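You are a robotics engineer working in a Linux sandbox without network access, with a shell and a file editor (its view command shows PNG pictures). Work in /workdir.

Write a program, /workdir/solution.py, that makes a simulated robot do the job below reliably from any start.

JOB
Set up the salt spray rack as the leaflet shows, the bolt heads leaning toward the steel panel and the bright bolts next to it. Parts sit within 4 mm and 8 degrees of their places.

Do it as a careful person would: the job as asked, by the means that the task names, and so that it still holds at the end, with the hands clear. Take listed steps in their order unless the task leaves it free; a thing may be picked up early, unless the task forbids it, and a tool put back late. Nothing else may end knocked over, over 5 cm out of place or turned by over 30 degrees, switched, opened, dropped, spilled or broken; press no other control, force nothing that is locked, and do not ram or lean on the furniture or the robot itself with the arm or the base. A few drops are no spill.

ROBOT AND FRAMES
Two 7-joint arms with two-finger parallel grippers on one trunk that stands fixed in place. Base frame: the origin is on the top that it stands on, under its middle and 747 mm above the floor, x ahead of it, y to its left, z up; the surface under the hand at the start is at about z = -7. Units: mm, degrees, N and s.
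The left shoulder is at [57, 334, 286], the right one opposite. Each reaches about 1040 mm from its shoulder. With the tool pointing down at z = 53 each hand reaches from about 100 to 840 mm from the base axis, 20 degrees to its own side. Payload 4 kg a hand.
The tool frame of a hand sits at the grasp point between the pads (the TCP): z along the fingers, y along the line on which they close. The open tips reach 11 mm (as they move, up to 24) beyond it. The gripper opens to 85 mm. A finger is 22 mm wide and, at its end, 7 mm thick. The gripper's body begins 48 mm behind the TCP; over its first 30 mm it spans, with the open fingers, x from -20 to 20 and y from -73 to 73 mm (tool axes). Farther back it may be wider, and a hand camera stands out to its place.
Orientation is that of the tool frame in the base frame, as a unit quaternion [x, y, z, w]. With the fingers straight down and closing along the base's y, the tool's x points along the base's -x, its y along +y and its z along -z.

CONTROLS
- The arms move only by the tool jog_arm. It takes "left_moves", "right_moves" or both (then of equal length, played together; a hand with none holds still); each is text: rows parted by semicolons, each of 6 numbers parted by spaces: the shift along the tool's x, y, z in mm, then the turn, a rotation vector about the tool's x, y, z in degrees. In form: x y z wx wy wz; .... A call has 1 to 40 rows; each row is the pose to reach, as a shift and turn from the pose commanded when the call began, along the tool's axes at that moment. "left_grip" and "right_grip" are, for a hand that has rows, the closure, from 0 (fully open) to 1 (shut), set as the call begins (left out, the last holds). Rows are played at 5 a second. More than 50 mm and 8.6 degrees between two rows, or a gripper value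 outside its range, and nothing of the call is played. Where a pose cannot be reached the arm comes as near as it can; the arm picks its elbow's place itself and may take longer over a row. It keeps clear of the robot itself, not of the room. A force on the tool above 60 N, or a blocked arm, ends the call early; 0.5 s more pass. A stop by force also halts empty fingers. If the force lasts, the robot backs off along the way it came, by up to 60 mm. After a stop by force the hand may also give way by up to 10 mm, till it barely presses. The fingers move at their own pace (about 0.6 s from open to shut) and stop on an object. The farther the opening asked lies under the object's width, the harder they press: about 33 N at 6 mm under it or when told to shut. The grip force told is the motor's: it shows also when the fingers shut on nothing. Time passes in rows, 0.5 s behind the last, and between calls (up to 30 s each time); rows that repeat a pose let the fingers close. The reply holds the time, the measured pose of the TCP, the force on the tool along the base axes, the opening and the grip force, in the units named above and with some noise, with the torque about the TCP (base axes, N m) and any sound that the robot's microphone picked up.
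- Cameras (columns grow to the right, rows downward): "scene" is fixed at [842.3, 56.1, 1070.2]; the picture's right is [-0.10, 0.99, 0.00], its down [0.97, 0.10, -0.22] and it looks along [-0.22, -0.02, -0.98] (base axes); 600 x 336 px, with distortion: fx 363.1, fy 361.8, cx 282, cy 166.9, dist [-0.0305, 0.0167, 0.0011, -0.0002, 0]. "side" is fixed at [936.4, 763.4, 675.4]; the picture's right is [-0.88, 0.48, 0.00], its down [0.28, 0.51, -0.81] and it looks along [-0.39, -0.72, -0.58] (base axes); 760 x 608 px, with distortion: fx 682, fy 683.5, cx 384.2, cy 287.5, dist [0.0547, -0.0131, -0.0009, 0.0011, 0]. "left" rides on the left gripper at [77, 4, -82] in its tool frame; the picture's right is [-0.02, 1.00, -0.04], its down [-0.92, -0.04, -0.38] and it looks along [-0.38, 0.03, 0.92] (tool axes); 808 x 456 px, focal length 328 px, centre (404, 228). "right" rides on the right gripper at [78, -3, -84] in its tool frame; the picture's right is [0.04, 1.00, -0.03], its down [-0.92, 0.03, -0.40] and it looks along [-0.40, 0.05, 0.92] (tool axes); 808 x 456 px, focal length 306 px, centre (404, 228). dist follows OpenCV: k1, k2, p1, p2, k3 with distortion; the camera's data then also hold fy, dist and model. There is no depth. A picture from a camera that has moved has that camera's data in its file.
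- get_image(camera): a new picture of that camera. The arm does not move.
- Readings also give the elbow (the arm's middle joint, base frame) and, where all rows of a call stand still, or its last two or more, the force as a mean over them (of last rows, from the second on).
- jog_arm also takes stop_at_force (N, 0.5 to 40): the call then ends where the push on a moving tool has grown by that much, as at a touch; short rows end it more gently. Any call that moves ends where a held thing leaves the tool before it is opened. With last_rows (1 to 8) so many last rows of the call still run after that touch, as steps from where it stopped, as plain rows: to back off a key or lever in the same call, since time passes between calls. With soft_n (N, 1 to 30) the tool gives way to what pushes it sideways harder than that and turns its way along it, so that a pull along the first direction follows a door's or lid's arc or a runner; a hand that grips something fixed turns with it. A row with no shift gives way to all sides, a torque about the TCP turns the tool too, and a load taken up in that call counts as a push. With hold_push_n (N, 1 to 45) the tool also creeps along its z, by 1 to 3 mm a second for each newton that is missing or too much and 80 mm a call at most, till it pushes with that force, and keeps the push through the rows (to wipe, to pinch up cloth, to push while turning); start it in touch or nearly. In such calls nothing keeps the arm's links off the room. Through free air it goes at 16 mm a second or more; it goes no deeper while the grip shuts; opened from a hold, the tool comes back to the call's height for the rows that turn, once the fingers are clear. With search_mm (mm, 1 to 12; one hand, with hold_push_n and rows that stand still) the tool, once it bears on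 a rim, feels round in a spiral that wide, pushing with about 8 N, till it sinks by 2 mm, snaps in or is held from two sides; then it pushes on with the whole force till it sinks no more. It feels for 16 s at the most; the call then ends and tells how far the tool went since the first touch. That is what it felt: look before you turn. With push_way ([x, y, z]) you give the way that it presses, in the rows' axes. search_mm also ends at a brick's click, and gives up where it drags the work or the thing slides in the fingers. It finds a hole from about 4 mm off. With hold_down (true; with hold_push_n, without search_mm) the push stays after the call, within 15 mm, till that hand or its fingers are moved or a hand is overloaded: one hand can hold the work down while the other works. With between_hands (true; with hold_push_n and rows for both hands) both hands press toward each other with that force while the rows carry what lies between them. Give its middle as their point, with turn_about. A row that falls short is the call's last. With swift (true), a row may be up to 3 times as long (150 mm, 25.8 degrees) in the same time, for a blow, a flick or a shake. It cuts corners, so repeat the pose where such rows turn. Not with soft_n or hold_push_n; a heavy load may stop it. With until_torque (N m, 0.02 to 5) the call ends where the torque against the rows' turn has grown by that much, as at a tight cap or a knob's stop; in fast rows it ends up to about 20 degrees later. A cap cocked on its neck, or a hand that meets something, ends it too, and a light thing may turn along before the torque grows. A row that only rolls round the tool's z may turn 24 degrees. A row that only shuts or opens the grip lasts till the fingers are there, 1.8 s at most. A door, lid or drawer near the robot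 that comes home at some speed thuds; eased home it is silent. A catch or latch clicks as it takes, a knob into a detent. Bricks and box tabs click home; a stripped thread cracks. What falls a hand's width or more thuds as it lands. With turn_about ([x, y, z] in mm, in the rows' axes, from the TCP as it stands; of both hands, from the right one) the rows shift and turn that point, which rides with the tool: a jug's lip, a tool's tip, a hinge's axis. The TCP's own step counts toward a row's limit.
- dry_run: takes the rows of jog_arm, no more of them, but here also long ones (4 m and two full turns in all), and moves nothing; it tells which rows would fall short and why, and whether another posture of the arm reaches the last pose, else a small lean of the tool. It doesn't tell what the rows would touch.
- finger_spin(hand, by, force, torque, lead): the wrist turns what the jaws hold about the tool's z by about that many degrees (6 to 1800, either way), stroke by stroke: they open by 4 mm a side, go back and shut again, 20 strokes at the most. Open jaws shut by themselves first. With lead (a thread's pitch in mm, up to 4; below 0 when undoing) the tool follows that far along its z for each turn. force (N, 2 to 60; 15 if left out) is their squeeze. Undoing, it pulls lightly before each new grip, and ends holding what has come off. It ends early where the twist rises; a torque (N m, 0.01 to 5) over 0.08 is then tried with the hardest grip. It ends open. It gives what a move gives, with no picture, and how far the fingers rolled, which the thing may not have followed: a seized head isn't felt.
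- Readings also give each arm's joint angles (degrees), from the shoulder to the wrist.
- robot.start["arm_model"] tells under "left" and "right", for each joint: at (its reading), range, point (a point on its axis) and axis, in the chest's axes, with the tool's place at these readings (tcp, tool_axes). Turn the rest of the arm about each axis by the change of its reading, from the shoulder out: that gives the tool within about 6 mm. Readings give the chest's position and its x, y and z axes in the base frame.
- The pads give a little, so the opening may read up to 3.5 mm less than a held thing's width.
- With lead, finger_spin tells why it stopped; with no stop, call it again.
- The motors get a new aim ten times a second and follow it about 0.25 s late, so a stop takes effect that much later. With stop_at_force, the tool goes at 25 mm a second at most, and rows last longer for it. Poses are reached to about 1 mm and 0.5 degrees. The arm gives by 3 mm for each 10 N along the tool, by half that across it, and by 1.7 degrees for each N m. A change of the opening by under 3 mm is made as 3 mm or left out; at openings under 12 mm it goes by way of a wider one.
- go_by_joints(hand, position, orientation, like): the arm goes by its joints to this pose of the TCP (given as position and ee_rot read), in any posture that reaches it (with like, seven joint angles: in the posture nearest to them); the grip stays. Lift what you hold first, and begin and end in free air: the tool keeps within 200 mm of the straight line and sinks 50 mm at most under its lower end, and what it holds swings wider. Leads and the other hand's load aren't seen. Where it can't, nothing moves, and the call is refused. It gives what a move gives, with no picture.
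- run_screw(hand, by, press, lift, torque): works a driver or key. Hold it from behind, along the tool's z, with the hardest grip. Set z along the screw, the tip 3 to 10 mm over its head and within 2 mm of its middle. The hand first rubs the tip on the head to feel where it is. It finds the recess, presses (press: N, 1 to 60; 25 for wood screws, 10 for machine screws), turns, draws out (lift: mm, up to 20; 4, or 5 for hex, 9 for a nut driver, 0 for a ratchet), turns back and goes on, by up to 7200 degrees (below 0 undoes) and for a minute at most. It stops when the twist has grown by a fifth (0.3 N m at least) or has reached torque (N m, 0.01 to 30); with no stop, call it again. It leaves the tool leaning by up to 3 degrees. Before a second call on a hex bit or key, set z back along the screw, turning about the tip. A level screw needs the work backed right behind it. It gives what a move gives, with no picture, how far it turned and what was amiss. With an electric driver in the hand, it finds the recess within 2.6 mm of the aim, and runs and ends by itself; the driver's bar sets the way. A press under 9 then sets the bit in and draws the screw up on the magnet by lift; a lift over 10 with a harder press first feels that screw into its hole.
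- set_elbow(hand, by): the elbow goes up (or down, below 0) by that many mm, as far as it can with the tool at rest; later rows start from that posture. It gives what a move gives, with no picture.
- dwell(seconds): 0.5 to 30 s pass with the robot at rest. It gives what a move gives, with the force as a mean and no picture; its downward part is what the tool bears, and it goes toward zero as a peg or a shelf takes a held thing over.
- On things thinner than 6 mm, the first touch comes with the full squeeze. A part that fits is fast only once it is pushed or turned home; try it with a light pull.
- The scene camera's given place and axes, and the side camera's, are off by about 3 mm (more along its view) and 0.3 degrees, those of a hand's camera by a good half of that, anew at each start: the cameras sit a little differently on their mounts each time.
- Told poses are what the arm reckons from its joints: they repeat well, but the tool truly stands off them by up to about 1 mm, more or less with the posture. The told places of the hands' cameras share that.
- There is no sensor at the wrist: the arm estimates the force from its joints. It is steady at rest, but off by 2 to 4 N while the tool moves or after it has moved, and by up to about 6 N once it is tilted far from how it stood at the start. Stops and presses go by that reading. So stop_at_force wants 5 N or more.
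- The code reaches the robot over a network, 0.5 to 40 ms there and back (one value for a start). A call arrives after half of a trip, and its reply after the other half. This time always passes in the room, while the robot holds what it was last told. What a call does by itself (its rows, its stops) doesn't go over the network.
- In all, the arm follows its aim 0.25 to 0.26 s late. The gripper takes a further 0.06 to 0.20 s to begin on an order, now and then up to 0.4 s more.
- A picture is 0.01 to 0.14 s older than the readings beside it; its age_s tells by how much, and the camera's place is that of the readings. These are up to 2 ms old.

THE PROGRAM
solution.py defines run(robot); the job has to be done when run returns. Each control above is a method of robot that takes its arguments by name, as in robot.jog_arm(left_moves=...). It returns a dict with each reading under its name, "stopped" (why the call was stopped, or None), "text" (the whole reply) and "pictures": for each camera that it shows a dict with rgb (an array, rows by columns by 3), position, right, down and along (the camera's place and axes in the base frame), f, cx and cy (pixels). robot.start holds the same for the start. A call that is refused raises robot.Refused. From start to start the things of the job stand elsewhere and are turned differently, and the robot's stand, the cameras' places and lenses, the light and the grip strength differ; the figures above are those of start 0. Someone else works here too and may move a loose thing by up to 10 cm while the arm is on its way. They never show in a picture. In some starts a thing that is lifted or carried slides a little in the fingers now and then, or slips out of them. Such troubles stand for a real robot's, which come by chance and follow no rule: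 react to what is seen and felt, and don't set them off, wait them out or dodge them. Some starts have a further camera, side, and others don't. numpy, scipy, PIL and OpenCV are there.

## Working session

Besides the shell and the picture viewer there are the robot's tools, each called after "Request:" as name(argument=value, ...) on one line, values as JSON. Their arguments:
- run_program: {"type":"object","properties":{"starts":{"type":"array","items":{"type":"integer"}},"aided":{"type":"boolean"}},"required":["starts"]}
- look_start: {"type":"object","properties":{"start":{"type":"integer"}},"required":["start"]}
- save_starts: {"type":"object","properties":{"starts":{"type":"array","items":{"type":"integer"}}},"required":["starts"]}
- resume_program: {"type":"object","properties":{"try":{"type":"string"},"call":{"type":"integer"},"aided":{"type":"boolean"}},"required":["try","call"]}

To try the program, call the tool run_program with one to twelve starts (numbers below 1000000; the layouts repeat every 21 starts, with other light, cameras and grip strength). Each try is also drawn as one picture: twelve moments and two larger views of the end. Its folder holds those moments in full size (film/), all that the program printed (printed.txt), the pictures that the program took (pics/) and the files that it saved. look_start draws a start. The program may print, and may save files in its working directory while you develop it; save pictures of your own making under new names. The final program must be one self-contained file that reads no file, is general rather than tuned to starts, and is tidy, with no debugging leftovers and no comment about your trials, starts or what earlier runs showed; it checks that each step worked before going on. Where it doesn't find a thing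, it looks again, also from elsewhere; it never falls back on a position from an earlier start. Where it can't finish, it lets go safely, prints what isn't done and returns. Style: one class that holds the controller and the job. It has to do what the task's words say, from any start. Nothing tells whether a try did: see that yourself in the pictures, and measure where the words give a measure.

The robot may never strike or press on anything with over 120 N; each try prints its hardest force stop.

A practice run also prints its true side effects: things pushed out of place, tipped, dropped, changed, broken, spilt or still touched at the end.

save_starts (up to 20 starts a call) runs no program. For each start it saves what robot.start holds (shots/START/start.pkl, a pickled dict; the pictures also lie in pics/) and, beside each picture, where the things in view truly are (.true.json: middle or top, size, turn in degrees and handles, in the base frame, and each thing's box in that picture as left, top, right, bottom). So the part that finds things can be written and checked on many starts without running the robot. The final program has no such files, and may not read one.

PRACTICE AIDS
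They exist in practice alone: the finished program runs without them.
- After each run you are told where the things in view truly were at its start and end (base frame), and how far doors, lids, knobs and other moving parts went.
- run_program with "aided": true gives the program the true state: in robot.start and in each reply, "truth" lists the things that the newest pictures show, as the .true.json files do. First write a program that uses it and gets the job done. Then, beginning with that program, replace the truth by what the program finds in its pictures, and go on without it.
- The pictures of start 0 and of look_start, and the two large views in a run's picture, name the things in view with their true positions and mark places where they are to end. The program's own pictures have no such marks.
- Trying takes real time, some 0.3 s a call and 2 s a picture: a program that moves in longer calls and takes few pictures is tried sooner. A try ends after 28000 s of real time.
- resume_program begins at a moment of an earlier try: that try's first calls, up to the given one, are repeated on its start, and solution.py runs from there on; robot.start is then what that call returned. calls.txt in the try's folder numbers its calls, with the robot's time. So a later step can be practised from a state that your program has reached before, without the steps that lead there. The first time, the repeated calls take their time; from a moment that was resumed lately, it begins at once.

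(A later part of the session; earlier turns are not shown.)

View /workdir/v/a.png

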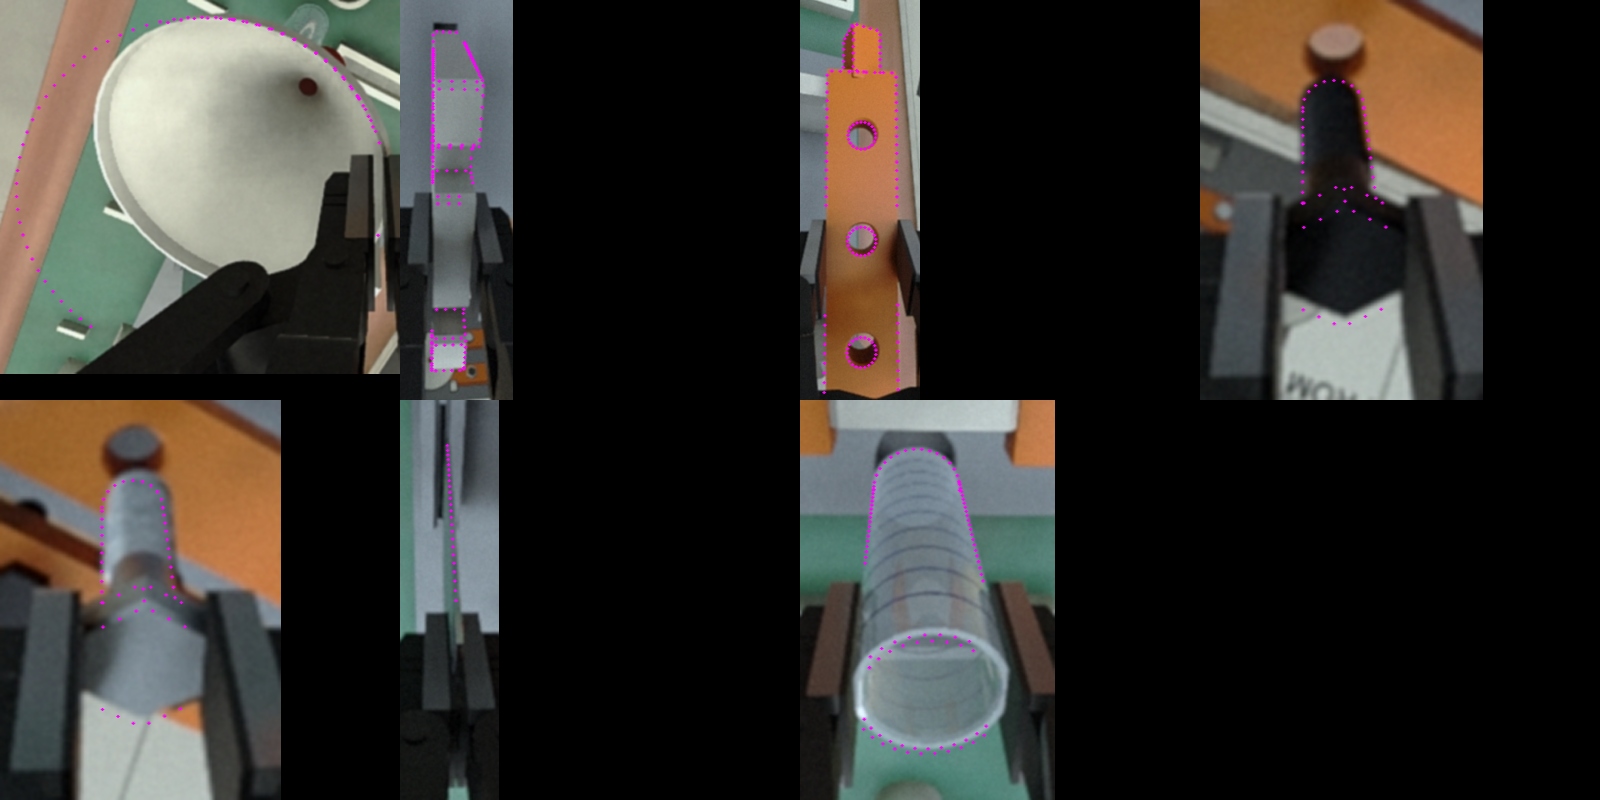

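```bash
cd /workdir && wc -l src/*.py && cat src/a_geo.py src/b_shapes.py src/c_parts.py
```

```text
   85 src/a_geo.py
  152 src/b_shapes.py
  125 src/c_parts.py
  193 src/d_vision.py
   71 src/e_kinds.py
   93 src/f_detect.py
   66 src/g_arm.py
  230 src/h_control.py
  134 src/i_handle.py
   38 src/z_dev.py
 1187 total
"""Builds the salt spray rack with two arms, guided by the hand cameras and by touch."""
from functools import lru_cache
from itertools import product
from types import SimpleNamespace as Record

import cv2
import numpy as np
from scipy.spatial import ConvexHull
from scipy.spatial.transform import Rotation

HANDS = ("left", "right")
SIDE = {"left": 1.0, "right": -1.0}
OTHER = {"left": "right", "right": "left"}
X, Y, Z = np.eye(3)


# ---------------------------------------------------------------- poses (4 x 4, mm, degrees)

def shift(x=0.0, y=0.0, z=0.0):
    pose = np.eye(4)
    pose[:3, 3] = x, y, z
    return pose


def turn(x=0.0, y=0.0, z=0.0):
    """Pose that turns by a rotation vector."""
    pose = np.eye(4)
    pose[:3, :3] = cv2.Rodrigues(np.radians(np.array([x, y, z], float)))[0]
    return pose


def inverse(pose):
    back = np.eye(4)
    back[:3, :3] = pose[:3, :3].T
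    back[:3, 3] = -pose[:3, 3] @ pose[:3, :3]
    return back


def to_pose(step):
    return shift(*step[:3]) @ turn(*step[3:])


def to_step(pose):
    return np.r_[pose[:3, 3], Rotation.from_matrix(pose[:3, :3]).as_rotvec(degrees=True)]


def apply(pose, points):
    return np.asarray(points, float) @ pose[:3, :3].T + pose[:3, 3]


def length(vectors):
    return np.linalg.norm(vectors, axis=-1)


def unit(vectors):
    return vectors / np.maximum(length(vectors), 1e-9)[..., None]


def angle(a, b):
    return np.degrees(np.arccos(np.clip(np.sum(unit(a) * unit(b), axis=-1), -1, 1)))


def swing(a, b):
    """Shortest turn, as a rotation vector, that takes direction a to direction b."""
    return unit(np.cross(a, b)) * angle(a, b)


def placed(pose, position):
    moved = pose.copy()
    moved[:3, 3] = position
    return moved


FINGERS_DOWN = turn(y=180)


def lean_and_yaw(tool):
    lean = swing(-Z, tool[:3, 2])
    upright = turn(*-lean) @ tool
    return lean, np.degrees(np.arctan2(-upright[0, 1], upright[1, 1]))


def tool_pose(position, lean, yaw):
    return placed(turn(*lean) @ turn(z=yaw) @ FINGERS_DOWN, position)


# ---------------------------------------------------------------- shapes
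# A shape has convex solids (corner points), edges (point, direction) and rounds (point on the
# axis, axis, radius, slope), whose outline depends on where they are seen from.

def piece(solids=(), edges=(), rounds=()):
    return Record(solids=list(solids), edges=np.reshape(edges, (-1, 6)), rounds=np.reshape(rounds, (-1, 8)))


def union(*pieces):
    return piece([solid for p in pieces for solid in p.solids],
                 np.vstack([p.edges for p in pieces]), np.vstack([p.rounds for p in pieces]))


def moved(shape, pose, scale=1.0):
    def carry(rows):
        rows = rows.copy()
        rows[:, :3] = apply(pose, rows[:, :3] * scale)
        rows[:, 3:6] = rows[:, 3:6] @ pose[:3, :3].T
        rows[:, 6:7] *= scale
        return rows
    return piece([apply(pose, solid * scale) for solid in shape.solids], carry(shape.edges), carry(shape.rounds))


def spread(size, pitch):
    """Fractions that divide a stretch evenly."""
    count = int(size / pitch + 0.37)
    return (np.arange(count) + 0.5) / max(count, 1)


def lines(starts, ends, pitch):
    return piece(edges=[np.r_[a + t * (b - a), unit(b - a)]
                        for a, b in zip(starts, ends) for t in spread(length(b - a), pitch)])


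def level(outline, z):
    return np.array([(x, y, z) for x, y in outline], float)


def loop(outline, z, pitch=3.0):
    return lines(level(outline, z), np.roll(level(outline, z), 1, axis=0), pitch)


def rectangle(x0, x1, y0, y1):
    return [(x0, y0), (x1, y0), (x1, y1), (x0, y1)]


def polygon(radius, corners):
    angles = np.arange(corners) * 2 * np.pi / corners
    return np.c_[np.cos(angles), np.sin(angles)] * radius


def block(outline, z0, z1):
    return piece([np.vstack([level(outline, z0), level(outline, z1)])])


def frame(outline, z0, z1, pitch=3.0):
    return union(loop(outline, z0, pitch), loop(outline, z1, pitch),
                 lines(level(outline, z0), level(outline, z1), pitch))


def prism(outline, z0, z1, pitch=3.0):
    return union(block(outline, z0, z1), frame(outline, z0, z1, pitch))


def circle(radius, z, x=0.0, y=0.0):
    ring = level(polygon(1.0, int(12.37 + 1.5 * radius)), 0)
    return piece(edges=np.c_[ring * radius + (x, y, z), np.cross(Z, ring)])


def cone(r0, z0, r1, z1):
    corners = 12 if max(r0, r1) < 25 else 20
    solid = np.vstack([level(polygon(r0, corners), z0), level(polygon(r1, corners), z1)])
    return piece([solid], rounds=[(0, 0, z0 + t * (z1 - z0), 0, 0, 1, r0 + t * (r1 - r0), (r1 - r0) / (z1 - z0))
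                                  for t in spread(z1 - z0, 3.0)])


def skin(corners, pitch):
    """Points all over the surface of a convex solid."""
    points = [corners]
    for a, b, c in corners[ConvexHull(corners).simplices]:
        n = int(2 * max(length(b - a), length(c - a)) / pitch) + 1
        i, j = np.triu_indices(n + 1)
        points.append(a + np.outer(i / n, b - a) + np.outer((j - i) / n, c - a))
    points = np.vstack(points)
    keep = np.unique(np.round(points / pitch), axis=0, return_index=True)[1]
    return points[np.union1d(keep, np.arange(len(corners)))]


def finish(shape, scale=1.0, pitch=None):
    """Scales a shape and adds what sight lines and clearances are computed from."""
    shape = moved(shape, np.eye(4), scale)
    shape.planes = [np.unique(ConvexHull(solid).equations.round(5), axis=0) for solid in shape.solids]
    shape.low = np.array([solid.min(axis=0) for solid in shape.solids])
    shape.high = np.array([solid.max(axis=0) for solid in shape.solids])
    shape.corners = np.vstack(shape.solids)
    if pitch:
        shape.skin = np.vstack([skin(solid, pitch) for solid in shape.solids])
    return shape


def contour(shape, eye):
    """Edge points and their directions for an eye given in the shape's frame."""
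    centre, axis, radius, slope = np.split(shape.rounds, [3, 6, 7], axis=1)
    height = np.sum((eye - centre) * axis, axis=1, keepdims=True)
    toward = eye - centre - height * axis
    cos = (radius + slope * height) / np.maximum(length(toward)[:, None], 1e-6)
    seen = np.abs(cos[:, 0]) < 0.97
    rows = [shape.edges]
    for side in (1, -1):
        out = cos * unit(toward) + side * np.sqrt(np.maximum(1 - cos ** 2, 0)) * np.cross(axis, unit(toward))
        rows.append(np.c_[centre + radius * out, unit(axis + slope * out)][seen])
    rows = np.vstack(rows)
    return rows[:, :3], rows[:, 3:]


def hidden(points, eye, bodies, margin=-0.15):
    """Which points have a body (shape, pose), grown by the margin, between them and the eye."""
    covered = np.zeros(len(points), bool)
    for shape, pose in bodies:
        start, end = apply(inverse(pose), points), apply(inverse(pose), eye)
        rays = unit(start - end)
        middles = (shape.low + shape.high) / 2 - end
        radii = length(shape.high - shape.low) / 2 + abs(margin)
        near = length(middles) ** 2 - (rays @ middles.T) ** 2 < radii ** 2
        for k in np.flatnonzero(near.any(axis=0)):
            index = np.flatnonzero(near[:, k] & ~covered)
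            normals, offsets = shape.planes[k][:, :3], shape.planes[k][:, 3] - margin
            outside = start[index] @ normals.T + offsets
            rate = end @ normals.T + offsets - outside
            at = -outside / np.where(np.abs(rate) < 1e-9, 1e-9, rate)
            enter = np.where(rate <= -1e-9, at, 0).max(axis=1, initial=0)
            leave = np.where(rate > -1e-9, at, 1).min(axis=1, initial=1)
            covered[index] = enter < leave
    return covered


def distances(points, bodies, limit):
    """About how far each point is from the nearest body, up to a limit; negative inside."""
    nearest = np.full(len(points), float(limit))
    for shape, pose in bodies:
        local = apply(inverse(pose), points)
        close = np.all((shape.low - limit < local.max(axis=0)) & (shape.high + limit > local.min(axis=0)), axis=1)
        for k in np.flatnonzero(close):
            index = np.arange(len(local))
            for axis in (2, 1, 0):
                along = local[index, axis]
                index = index[(along > shape.low[k, axis] - limit) & (along < shape.high[k, axis] + limit)]
            outside = (local[index] @ shape.planes[k][:, :3].T + shape.planes[k][:, 3]).max(axis=1)
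            nearest[index] = np.minimum(nearest[index], outside)
    return nearest



# ---------------------------------------------------------------- the kit, at its nominal size
# Kit frame: origin on the mat between the slots, x toward the panel's holder, y along the bars.

USUAL_SCALE = 0.96
SLOPE = 20.0
MAT = rectangle(-79.3, 219.3, -419.7, 419.7)
BASE = rectangle(-70, 108, -150, 150)
TABLE_LEVEL, BASE_LEVEL = -8.0, 17.8
PANEL_CLIP = shift(95.2, 0, BASE_LEVEL) @ turn(y=-SLOPE)
PANEL_STAND = shift(107.3, 205, 0.3) @ turn(y=-SLOPE)


def panel_holder(height):
    mouth = lines(level([(-3, -28), (3, -28)], height), level([(-3, 28), (3, 28)], height), 4)
    return union(prism(rectangle(-8, 8, -30, 30), -4, height, 4), mouth)


def ring(outer, inner, height):
    return union(cone(outer, 0, outer, height), circle(outer, 0), circle(outer, height), circle(inner, height))


def fixtures():
    label = block(rectangle(193, 215.5, -408.5, -308), -1, 0.1)
    pieces = [prism(BASE, 0, BASE_LEVEL, 6), label,
              moved(panel_holder(22), PANEL_CLIP), moved(panel_holder(20), PANEL_STAND)]
    for side in (1, -1):
        holes = [circle(6.4, 23.7, 0, y) for y in (-42.3, 0, 42.3)]
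        pieces += [moved(loop(rectangle(-55.35, 55.35, -6.3, 6.3), BASE_LEVEL), shift(y=85 * side)),
                   circle(15.55, BASE_LEVEL, 0, 126.5 * side),
                   moved(prism(rectangle(-63, 63, -14, 14), 0, 13.6, 6), shift(-5, 215 * side)),
                   moved(union(prism(rectangle(-14.1, 14.1, -62, 62), 0, 23.7, 6), *holes), shift(145.1, 320 * side)),
                   moved(ring(21, 15.5, 11.6), shift(75, 275 * side)),
                   moved(ring(20, 13.15, 19.6), shift(0, 350 * side))]
        pieces += [moved(prism(rectangle(-15, 15, -4, 4), 0, 9.7, 5), shift(165.1, y * side)) for y in (26, 204)]
    return union(*pieces)


def ground():
    return union(block(MAT, TABLE_LEVEL, 0), loop(MAT, 0, 12), block(rectangle(-900, 900, -900, 900), -60, TABLE_LEVEL))


def plate_shape():
    teeth = [[(a, 71.8), (a, 86.5), (a + 1.5, 88), (b - 1.5, 88), (b, 86.5), (b, 71.8)]
             for a, b in ((-55, -37.5), (-22.5, 22.5), (37.5, 55))]
    outline = [(-55, 0)] + sum(teeth, [])[1:-1] + [(55, 0)]
    solids = [block(face, -6, 6) for face in teeth + [rectangle(-55, 55, 0, 71.8), rectangle(-22.5, 22.5, 0, 80)]]
    return moved(union(frame(outline, -6, 6), *solids), turn(x=90))


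def bar_shape():
    holes = [circle(6.35, z, 0, y) for y in (-48, 0, 48) for z in (-7, 7)]
    body = union(prism(rectangle(-16, 16, -78, 78), -7, 7, 4), *holes)
    tenons = [prism(rectangle(-6.9, 6.9, 78 * side, 100 * side), -6.9, 6.9) for side in (1, -1)]
    return union(moved(body, turn(y=SLOPE)), *tenons)


def bolt_shape():
    head = union(block(polygon(10.3, 6), 45, 51), frame(polygon(10.3, 6), 45, 51, 2.5))
    return union(cone(5.75, 1.5, 5.75, 45), circle(5.75, 1.5), cone(4.5, 0, 5.7, 1.5), moved(head, turn(z=30)))


def tube_shape():
    return union(cone(15, 0, 15, 99.6), circle(15, 0), circle(15, 99.6), circle(13.6, 99.6))


def funnel_shape():
    profile = [(12.65, 1.5), (12.65, 15), (16.8, 15), (16.8, 27.8), (5.2, 27.8), (50.2, 100), (50.2, 105.8)]
    walls = [cone(*a, *b) for a, b in zip([(11, 0)] + profile, profile) if a[1] < b[1]]
    return union(*walls, *[circle(*corner) for corner in profile if corner != profile[1]])


def panel_shape():
    sheet = rectangle(-25.2, 25.2, 0, 80)
    return moved(union(block(sheet, -0.2, 0.2), loop(sheet, 0)), turn(z=90) @ turn(x=90))


def leaflet_shape():
    return moved(prism([(96.5, 0), (-55, 262), (-96.5, 0)], -210, 210, 12), turn(x=90))


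def robot_posts():
    """The trunk and the two columns that carry the arms, in the base frame."""
    column = union(cone(62, 0, 62, 360), block(rectangle(-65, 65, -65, 65), -10, 15))
    return finish(union(cone(55, -10, 55, 80), cone(35, 80, 35, 400), *[moved(column, shift(60, y)) for y in (330, -330)]))


# ---------------------------------------------------------------- the gripper, in the tool frame

FULL_WIDTH = 85.0
GAZE = unit(np.array([-0.2, 0.0, 0.98]))


def fingertip(width):
    """How far the tips reach beyond the TCP at an opening."""
    return np.sqrt(55 ** 2 - (width / 2 - 6.5) ** 2) - 30.5


@lru_cache(maxsize=None)
def gripper(width):
    half, tip = width / 2, fingertip(width)
    back = [(half + 2, tip - 5), (half + 8, tip - 5), (half + 14, tip - 15), (half + 14, tip - 46), (half + 2, tip - 46)]
    link = [(half + 2, tip - 38), (half + 16, tip - 38), (half + 33, tip - 46), (half + 33, tip - 58), (66, -95),
            (10, -95)]
    upright = turn(z=90) @ turn(x=90)
    finger = union(block(rectangle(-11, 11, half, half + 7.5), tip - 37.5, tip),
                   moved(block(back, -8, 8), upright), moved(block(link, -20, 20), upright))
    fingers = finish(union(finger, moved(finger, turn(z=180))), pitch=6)
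    body = finish(union(block(rectangle(-32, 32, -44, 44), -142, -68), cone(47, -360, 47, -135),
                        block(rectangle(40, 95, -25, 25), -115, -70), block(rectangle(40, 95, -48, 48), -175, -140),
                        block(rectangle(-70, -30, -25, 25), -140, -95)), pitch=16)
    whole = finish(union(fingers, body))
    whole.skin, whole.fingers = np.vstack([fingers.skin, body.skin]), fingers
    whole.margin = np.clip(0.12 * (tip - 15 - whole.skin[:, 2]), 0, 20)
    return whole


def pad_marks(width):
    """Edges of the open pads that the hand's own camera sees sharply."""
    starts = [(11, 1.59, -25), (11, 6.81, -25), (11, 2, 8.49), (11, 2, -25.73), (-6, 0, 11.36), (-10.57, 0, -15)]
    ends = [(11, 1.59, 4), (11, 6.81, -10), (11, 6, 8.49), (11, 6, -25.73), (6, 0, 11.36), (-10.57, 0, 4)]
    marks = [lines((starts + Y * width / 2) * (1, side, 1), (ends + Y * width / 2) * (1, side, 1), 1.5)
             for side in (1, -1)]
    return finish(union(*marks, block(rectangle(-32, 32, -44, 44), -142, -68)))
```

```bash
cd /workdir && cat src/d_vision.py src/e_kinds.py src/f_detect.py
```

```text
# ---------------------------------------------------------------- fitting shapes to pictures

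def make_view(picture):
    """A picture as a pinhole camera with its colour gradients."""
    rgb = np.ascontiguousarray(picture["rgb"], dtype=np.uint8)
    focal, centre = picture["f"], np.array([picture["cx"], picture["cy"]]) - 0.5
    if "dist" in picture:
        lens = np.array([[focal, 0, centre[0]], [0, picture.get("fy", focal), centre[1]], [0, 0, 1]])
        ideal = lens.copy()
        ideal[1, 1] = focal
        rgb = cv2.undistort(rgb, lens, np.asarray(picture["dist"], float), None, ideal)
    pose = shift(*picture["position"])
    pose[:3, :3] = Rotation.from_matrix(np.c_[picture["right"], picture["down"], picture["along"]]).as_matrix()
    smooth = cv2.GaussianBlur(rgb.astype(np.float32), (0, 0), 0.8)
    slopes = [cv2.Sobel(smooth, -1, dx, 1 - dx, scale=0.125) for dx in (1, 0)]
    noise = float(np.median(length(slopes[0][::3, ::3])))
    clear = np.zeros(rgb.shape[:2], np.uint8)
    clear[4:-4, 4:-4] = 1
    return Record(rgb=smooth, slopes=slopes, faint=max(2.0, 2.0 * noise), pose=pose, focal=focal, centre=centre,
                  clear=clear)


def project(view, points):
    local = apply(inverse(view.pose), points)
    return local[..., :2] / np.maximum(local[..., 2:], 1.0) * view.focal + view.centre


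def sample(image, pixels):
    """Values of an image at any array of pixel places; zero outside it."""
    flat = np.reshape(pixels, (-1, 2)).astype(np.float32)
    padded = np.vstack([flat, np.zeros((1024 - len(flat) % 1024, 2), np.float32)]).reshape(-1, 1024, 2)
    values = cv2.remap(image, np.clip(padded, -9, 9999), None, cv2.INTER_LINEAR)
    return values.reshape(-1, *image.shape[2:])[:len(flat)].reshape(*pixels.shape[:-1], *image.shape[2:])


def silhouette(view, bodies, grow=0):
    """Mask of the pixels that bodies cover."""
    mask = np.zeros(view.clear.shape, np.uint8)
    for shape, pose in bodies:
        for solid in shape.solids:
            local = apply(inverse(view.pose) @ pose, solid)
            ahead, behind = local[local[:, 2] > 5], local[local[:, 2] <= 5]
            if len(ahead):
                spans = behind[:, None] - ahead
                cut = np.vstack([ahead, (ahead + spans * (5 - ahead[:, 2:]) / spans[..., 2:]).reshape(-1, 3)])
                pixels = (cut[:, :2] / cut[:, 2:] * view.focal + view.centre).clip(-3e4, 3e4)
                cv2.fillConvexPoly(mask, cv2.convexHull(np.round(pixels).astype(np.int32)), 1)
    return cv2.dilate(mask, np.ones((2 * grow + 1,) * 2, np.uint8)) > 0


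def visible_edges(view, bodies, others=()):
    """Edge points of bodies, and their directions, that nothing hides in a view."""
    eye, rows = view.pose[:3, 3], []
    for shape, pose in bodies:
        points, directions = contour(shape, apply(inverse(pose), eye))
        rows.append(np.c_[apply(pose, points), directions @ pose[:3, :3].T])
    points, directions = np.split(np.vstack(rows), 2, axis=1)
    keep = sample(view.clear, project(view, points)) > 0
    keep &= np.abs(np.sum(unit(points - eye) * directions, axis=1)) < 0.985
    for group in (bodies, others):
        if keep.any():
            keep[keep] = ~hidden(points[keep], eye, group)
    return points[keep], directions[keep]


def edge_offsets(view, points, directions, reach):
    """For each model edge point: its normal in the picture and how far along it the picture's edge lies."""
    pixels = project(view, points)
    along = unit(project(view, points + 0.1 * directions) - pixels)
    normal = np.c_[-along[:, 1], along[:, 0]]
    steps = np.arange(-np.ceil(reach) - 1, np.ceil(reach) + 1.5)
    places = pixels[:, None] + steps[:, None] * normal[:, None]
    places = places + np.reshape([-1.0, 1.0], (2, 1, 1, 1)) * along[:, None]
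    gx, gy = (sample(slope, places).mean(axis=0) for slope in view.slopes)
    across = length(gx * normal[:, None, :1] + gy * normal[:, None, 1:])
    lengthwise = length(gx * along[:, None, :1] + gy * along[:, None, 1:])
    before, here, after = across[:, :-2], across[:, 1:-1], across[:, 2:]
    peak = (here >= before) & (here > after) & (here > view.faint) & (lengthwise[:, 1:-1] < 0.5 * here)
    offsets = steps[1:-1] + np.clip(0.5 * (before - after) / np.minimum(before + after - 2 * here, -1e-6), -0.5, 0.5)
    merit = peak * np.sqrt(np.minimum(here, 40)) * np.exp(-(offsets / reach) ** 2)
    best = np.arange(len(points)), merit.argmax(axis=1)
    return normal, offsets[best], np.where(peak[best], here[best], 0)


def edge_pulls(view, points, directions, reach):
    """For each edge point: pixels that it moves for each mm, pixels that it is off, and its weight."""
    normal, offsets, strength = edge_offsets(view, points, directions, reach)
    local = apply(inverse(view.pose), points)
    rates = np.c_[normal, -np.sum(normal * local[:, :2], axis=1) / local[:, 2]] * view.focal / local[:, 2:]
    return rates @ view.pose[:3, :3].T, offsets, np.minimum(strength / 12, 1)


def levers(points, rates, pivot):
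    """Pixels that each edge point moves for a shift along, and a turn about, the axes of a pivot."""
    rates = rates @ pivot[:3, :3]
    return np.c_[rates, np.radians(np.cross(apply(inverse(pivot), points), rates))]


def robust_step(rows, offsets, weights, slack, gone, softness):
    """Least squares step that discounts outliers and is drawn back by the way gone so far."""
    stiffness = np.asarray(slack, float) ** -2
    step = np.zeros(len(gone))
    for scale in (2.0, 1.4, 1.0, 1.0):
        trust = weights / (1 + ((offsets - rows @ step) / (scale * softness)) ** 2) ** 2
        information = rows.T @ (rows * trust[:, None]) + np.diag(stiffness)
        step = np.linalg.solve(information, rows.T @ (trust * offsets) - stiffness * gone)
    return step


def fit(bodies, pivot, slack, views, others=(), reaches=(6, 4, 3, 2, 2)):
    """The motion that lays the edges of bodies on those in the pictures; slack is the doubt in the pivot's axes."""
    gone = np.eye(4)
    for count, reach in enumerate(reaches):
        here = pivot @ gone
        if count % 2 == 0:
            carried = [(shape, here @ inverse(pivot) @ pose) for shape, pose in bodies]
            edges, back = [visible_edges(view, carried, others) for view in views], inverse(here)
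        parts = []
        for view, (points, directions) in zip(views, edges):
            points = apply(here @ back, points)
            rates, offsets, weights = edge_pulls(view, points, directions @ (here @ back)[:3, :3].T, reach)
            parts.append((levers(points, rates, here), offsets, weights))
        step = robust_step(*(np.concatenate(column) for column in zip(*parts)), slack, to_step(gone), reach / 2)
        gone = gone @ to_pose(step)
    hits = np.array([np.sum((w > 0) & (np.abs(o - r @ step) < 1.0)) for r, o, w in parts])
    counts = np.array([len(o) for _, o, _ in parts])
    motion = pivot @ gone @ inverse(pivot)
    return Record(motion=motion, pose=motion @ bodies[0][1], step=to_step(gone), hits=hits, counts=counts,
                  match=hits.sum() / (counts.sum() + 5))


def fit_mount(mount, width, views):
    """Where a camera truly sits on its hand, from the open pads in its pictures."""
    views = [Record(**{**vars(view), "pose": mount, "clear": np.ones_like(view.clear)}) for view in views]
    marks, slack = pad_marks(width), (3, 3, 3, 0.03, 0.03, 0.03)
    tries = [fit([(marks, shift(*offset))], np.eye(4), slack, views, reaches=(5, 3, 2, 2))
             for offset in [(0, 0, 0), *product((-2, 2), repeat=3)]]
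    return inverse(max(tries, key=lambda found: found.match).pose) @ mount


def adjust(kit, scale, mounts, views, reaches):
    """Fits the kit's pose and size, the cameras' mounts and the arms' small errors to all pictures at once."""
    names = sorted({view.camera for view in views})
    slack = [20] * 3 + [0.5, 0.5, 5] + [0.05]
    for name in names:
        slack += [0.2] * 3 + [0.25] * 3 if name in HANDS else [4] * 3 + [0.35] * 3
    first = len(slack)
    slack += ([0.55] * 3 + [0.04] * 3) * len(views)
    gone, model = np.zeros(len(slack)), union(fixtures(), ground())
    for reach in reaches:
        parts, bodies = [], [(finish(model, scale), kit)]
        for k, view in enumerate(views):
            points, directions = visible_edges(view, bodies)
            rates, offsets, weights = edge_pulls(view, points, directions, reach)
            rows = np.zeros((len(points), len(slack)))
            rows[:, :6] = levers(points, rates, kit)
            rows[:, 6] = np.sum(rates * (points - kit[:3, 3]), axis=1)
            for column in (7 + 6 * names.index(view.camera), first + 6 * k):
                rows[:, column:column + 6] = -levers(points, rates, view.carrier)
            parts.append((rows, offsets, 0.3 * weights))
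        step = robust_step(*(np.concatenate(column) for column in zip(*parts)), slack, gone, reach / 2)
        gone[7:] += step[7:]
        kit, scale = kit @ to_pose(step[:6]), scale * (1 + step[6])
        for name, change in zip(names, step[7:first].reshape(-1, 6)):
            mounts[name] = to_pose(change) @ mounts[name]
        for view, change in zip(views, step[first:].reshape(-1, 6)):
            view.carrier = view.carrier @ to_pose(change)
            view.pose = view.carrier @ mounts[view.camera]
    return kit, scale


def find_mat(views):
    """How well the green mat around the grey base is seen, and the kit's rough pose."""
    pitch, size = 6.0, 181
    floor = np.stack(np.meshgrid(np.arange(-400, 1300, pitch), np.arange(-900, 900, pitch), [0], indexing="ij"), -1)
    floor, votes = floor[:, :, 0], 0
    for view in views:
        red, green, blue = np.moveaxis(np.log(view.rgb + 8), 2, 0)
        is_mat = (green - red > 0.13) & (green - blue > 0)
        votes = votes + sample(((2.0 * is_mat - 1) * view.clear).astype(np.float32), project(view, floor))
    votes, best = np.tanh(votes), (0.0, None)
    for yaw in range(0, 360, 2):
        pattern = np.zeros((size, size), np.float32)
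        for outline, value in ((rectangle(-110, 250, -450, 450), -1), (MAT, 1), (BASE, -1)):
            corners = apply(turn(z=yaw), level(outline, 0))[:, 1::-1] * USUAL_SCALE / pitch + size // 2
            cv2.fillConvexPoly(pattern, np.round(corners * 16).astype(np.int32), value, shift=4)
        scores = cv2.matchTemplate(votes, pattern, cv2.TM_CCORR) / np.abs(pattern).sum()
        i, j = np.unravel_index(scores.argmax(), scores.shape)
        if scores[i, j] > best[0]:
            best = scores[i, j], shift(*floor[i + size // 2, j + size // 2]) @ turn(z=yaw)
    return best


# ---------------------------------------------------------------- what each kind of part is like

def grasps(spot, width, depths, pitches, cost=0.0):
    """Tool poses on a part. At no pitch the tool lies along the spot's axes, with its tips a depth past it."""
    return [Record(tool=spot @ turn(y=pitch) @ shift(z=depth - fingertip(width)), width=width,
                   cost=cost + (pitch / 40) ** 2 + 0.4 * rank) for pitch in pitches for rank, depth in enumerate(depths)]


def spins(step):
    return [turn(z=yaw) for yaw in range(0, 360, step)]


def probes(colour, starts, ends, pitch):
    return [(colour, point) for point in lines(np.array(starts, float), np.array(ends, float), pitch).edges[:, :3]]


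def part_kinds(scale):
    """The kinds of parts at the kit's size.

    probes: points inside the part with the colour seen there; rests: the ways that it stands or lies;
    homes: its holders on the mat; alike: poses that colours can't tell apart; twins: turns that leave it the same;
    entry: how deep it goes into its seat; drop: how far above its seat it may be let go.
    """
    def at(x=0.0, y=0.0, z=0.0):
        return shift(x * scale, y * scale, z * scale)

    def kind(name, shape, points, homes, rests, twins, grips, entry, drop, alike=(np.eye(4),)):
        shape = finish(shape, scale, pitch=8)
        return Record(name=name, shape=shape, probes=[(colour, point * scale) for colour, point in points],
                      middle=(shape.low.min(axis=0) + shape.high.max(axis=0)) / 2, homes=homes, rests=rests, twins=twins,
                      alike=alike, grasps=sorted(grips, key=lambda grasp: grasp.cost), entry=entry * scale, drop=drop)

    def lying(*tilts, span=360):
        return [turn(z=yaw) @ tilt for tilt in tilts for yaw in range(0, span, 10)]

    upright, across, slants = [np.eye(4)], turn(z=90) @ FINGERS_DOWN, (0, -15, 15, -30, 30, -45, 45, -60, 60)
    slope = turn(y=SLOPE)
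    plate = kind("plate", plate_shape(),
                 probes("pale", [(-60, 0, z) for z in (20, 45, 68)], [(60, 0, z) for z in (20, 45, 68)], 24),
                 [at(-5, y, 3) for y in (215, -215)], lying(turn(x=90)) + lying(np.eye(4), span=180), spins(180),
                 grasps(at(z=78) @ FINGERS_DOWN, 12 * scale, [14], slants[:7]), 14, 1)
    bar = kind("bar", bar_shape(), probes("orange", [(0, -105, 0)], [(0, 105, 0)], 15),
               [], lying(inverse(slope), span=180), [np.eye(4), turn(y=180)],
               [grasp for spin in spins(180) for grasp in grasps(slope @ spin @ across, 32 * scale, [5, 2.5, 0], slants[:5])],
               16, 2, [turn(y=roll) @ slope @ spin @ inverse(slope) for roll in (0, -25, 25, 90) for spin in spins(180)])
    bolts = [kind(name, bolt_shape(), probes(colour, [(0, 0, 0), (0, 0, 44)], [(0, 0, 44), (0, 0, 52)], 5),
                  [at(145.1, y + hole, 3) for y in (320, -320) for hole in (-42.3, 0, 42.3)],
                  upright + lying(turn(y=86)), spins(60), 
                  grasps(at(z=48.5) @ across, 18 * scale, [3], slants)
                  + grasps(at(z=48.5) @ FINGERS_DOWN, 20.6 * scale, [3, 1.5], (-50, 50, -65, 65), 1), 45, 12,
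                  spins(20)[:3]) for name, colour in (("black bolt", "dark"), ("bright bolt", "pale"))]
    panel = kind("panel", panel_shape(),
                 probes("pale", [(0, y, 0) for y in (-18, 18)], [(0, y, 80) for y in (-18, 18)], 16),
                 [at(110.7, 205, 6.2) @ inverse(slope)], lying(turn(y=90), span=180), spins(180), grasps(at(z=70) @ across, 1.0, [12], slants[:7]), 15, 1)
    tube = kind("tube", tube_shape(),
                probes("pale", level(polygon(9, 3), 0), level(polygon(9, 3), 100), 16), [], upright + lying(turn(y=90), span=180),
                spins(15), grasps(at(z=84) @ across, 30 * scale, [10, 4], slants), 14, 2)
    funnel = kind("funnel", funnel_shape(),
                  probes("red", [(0, 0, 2)], [(0, 0, 28)], 5)
                  + probes("pale", level(polygon(6, 6), 45), level(polygon(48, 6), 110), 35),
                  [], upright + lying(turn(y=70), turn(y=35)), spins(15),
                  grasps(at(y=49.4, z=105.8) @ FINGERS_DOWN, 1.5, [5], [0])
                  + [grasp for spin in spins(180) for grasp in grasps(at(z=21) @ turn(y=65) @ spin @ FINGERS_DOWN,
                                                                      33.6 * scale, [8, 4], (-10, 0, 10), 1)], 15, 3)
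    leaflet = kind("leaflet", moved(leaflet_shape(), np.eye(4), 1 / scale),
                   probes("pale", [(x, -225, 132 - 1.37 * x) for x in (85, 40, -20)],
                          [(x, 225, 132 - 1.37 * x) for x in (85, 40, -20)], 50),
                   [], [turn(z=yaw) for yaw in range(-16, 17, 2)], upright, [], 0, 0)
    return {each.name: each for each in (leaflet, plate, panel, funnel, bar, tube, *bolts)}


# ---------------------------------------------------------------- finding parts

FAIR_MATCH, SURE_MATCH = 0.38, 0.5


def tint(rgb):
    """Redness, blueness and lightness on a log scale."""
    red, green, blue = np.moveaxis(np.log(rgb + 4), -1, 0)
    return np.stack([red - green, blue - green, green], -1)


def has_colour(view, rgb, colour):
    """How much pixels have a colour, measured against the grey of the base."""
    red, blue, light = np.moveaxis(tint(rgb) - view.grey, -1, 0)
    tests = {"pale": [(0.1 - np.abs(red + 0.02)) / 0.06, (0.15 - np.abs(blue + 0.05)) / 0.08, (light + 0.9) / 0.3],
             "dark": [(-0.65 - light) / 0.3, (0.25 - np.abs(red)) / 0.1, (0.3 - np.abs(blue)) / 0.1],
             "orange": [(red - 0.36) / 0.1, (-0.35 - blue) / 0.2],
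             "red": [(red - 0.5) / 0.15, (blue + 0.5) / 0.2]}
    return np.clip(np.min(tests[colour], axis=0) + 0.5, 0, 1).astype(np.float32)


def colour_match(kind, pose, views, others):
    """The share of a part's unhidden probes that show the right colour."""
    points, votes = apply(pose, [point for _, point in kind.probes]), []
    for view in views:
        pixels = project(view, points)
        seen = (sample(view.clear, pixels) > 0) & ~hidden(points, view.pose[:3, 3], others)
        rgb = sample(view.rgb, pixels[seen])
        votes += list(np.max([has_colour(view, rgb, colour) for colour in dict(kind.probes)], axis=0))
    return sum(votes) / max(len(votes), 1)


def colour_evidence(views, kind, known):
    """A function that tells how well the views agree that points have a colour which no known body explains."""
    maps = {}
    for k, view in enumerate(views):
        taken = silhouette(view, known, 1)
        for colour in dict(kind.probes):
            seen = has_colour(view, view.rgb, colour)
            weight = view.clear * np.where(taken, 0 if colour == "pale" else 0.5 * seen, 1)
            weight = weight * (1.0 if view.camera in HANDS else 0.4)
            maps[k, colour] = np.dstack([seen * weight, weight]).astype(np.float32)

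    def evidence(colour, points):
        total = sum(sample(maps[k, colour], project(view, points)) for k, view in enumerate(views))
        return (total[..., 0] + 0.1) / (total[..., 1] + 0.5)
    return evidence


def likely_poses(kind, evidence, bench, kit):
    """Poses, the likeliest first, in which a part could rest on a grid of bench points."""
    pitch, layers = length(bench[1, 0, :2] - bench[0, 0, :2]), {}
    rests = [shift(*-apply(rest, kind.middle)[:2], -apply(rest, kind.shape.corners)[:, 2].min()) @ rest
             for rest in kind.rests]
    scores = np.zeros((len(rests), *bench.shape[:2]), np.float32)
    for score, rest in zip(scores, rests):
        for colour, point in kind.probes:
            i, j, k = np.round(apply(rest, point) / (pitch, pitch, 6)).astype(int)
            if (colour, k) not in layers:
                layers[colour, k] = evidence(colour, bench + 6 * k * Z)
            score += np.roll(layers[colour, k], (-i, -j), axis=(0, 1)) / len(kind.probes)
    peaks = []
    for tilt in {round(rest[2, 2], 2) for rest in rests}:
        members = [k for k, rest in enumerate(rests) if round(rest[2, 2], 2) == tilt]
        best = scores[members].max(axis=0)
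        best -= 0.6 * cv2.GaussianBlur(best, (0, 0), 30 / pitch)
        for i, j in np.argwhere((best > 0.12) & (best == cv2.dilate(best, np.ones((7, 7))))):
            rest = rests[members[scores[members, i, j].argmax()]]
            peaks.append((best[i, j], placed(kit, bench[i, j]) @ rest))
    return [pose for _, pose in sorted(peaks, key=lambda peak: -peak[0])]


def best_views(kind, pose, views, others, count=6):
    points = apply(pose, [point for _, point in kind.probes])

    def worth(view):
        seen = (sample(view.clear, project(view, points)) > 0) & ~hidden(points, view.pose[:3, 3], others)
        return seen.mean() * view.focal / length(points.mean(axis=0) - view.pose[:3, 3])
    return sorted(views, key=worth, reverse=True)[:count]


def fit_loose(kind, pose, views, others):
    """Fits a part that lies about at a pose, in the best of its look-alike poses."""
    def fit_from(start, slack, reaches):
        return fit([(kind.shape, start)], shift(*apply(start, kind.middle)), slack, views, others, reaches)

    views = best_views(kind, pose, views, others)
    tries = [fit_from(pose @ alike, (6, 6, 4, 6, 6, 8), (9, 7, 5, 3)) for alike in kind.alike]
    found = fit_from(max(tries, key=lambda each: each.match).pose, (3, 3, 3, 5, 5, 8), (4, 3, 2, 2))
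    found.quality = found.match * min(colour_match(kind, found.pose, views, others) / 0.5, 1)
    return found
```

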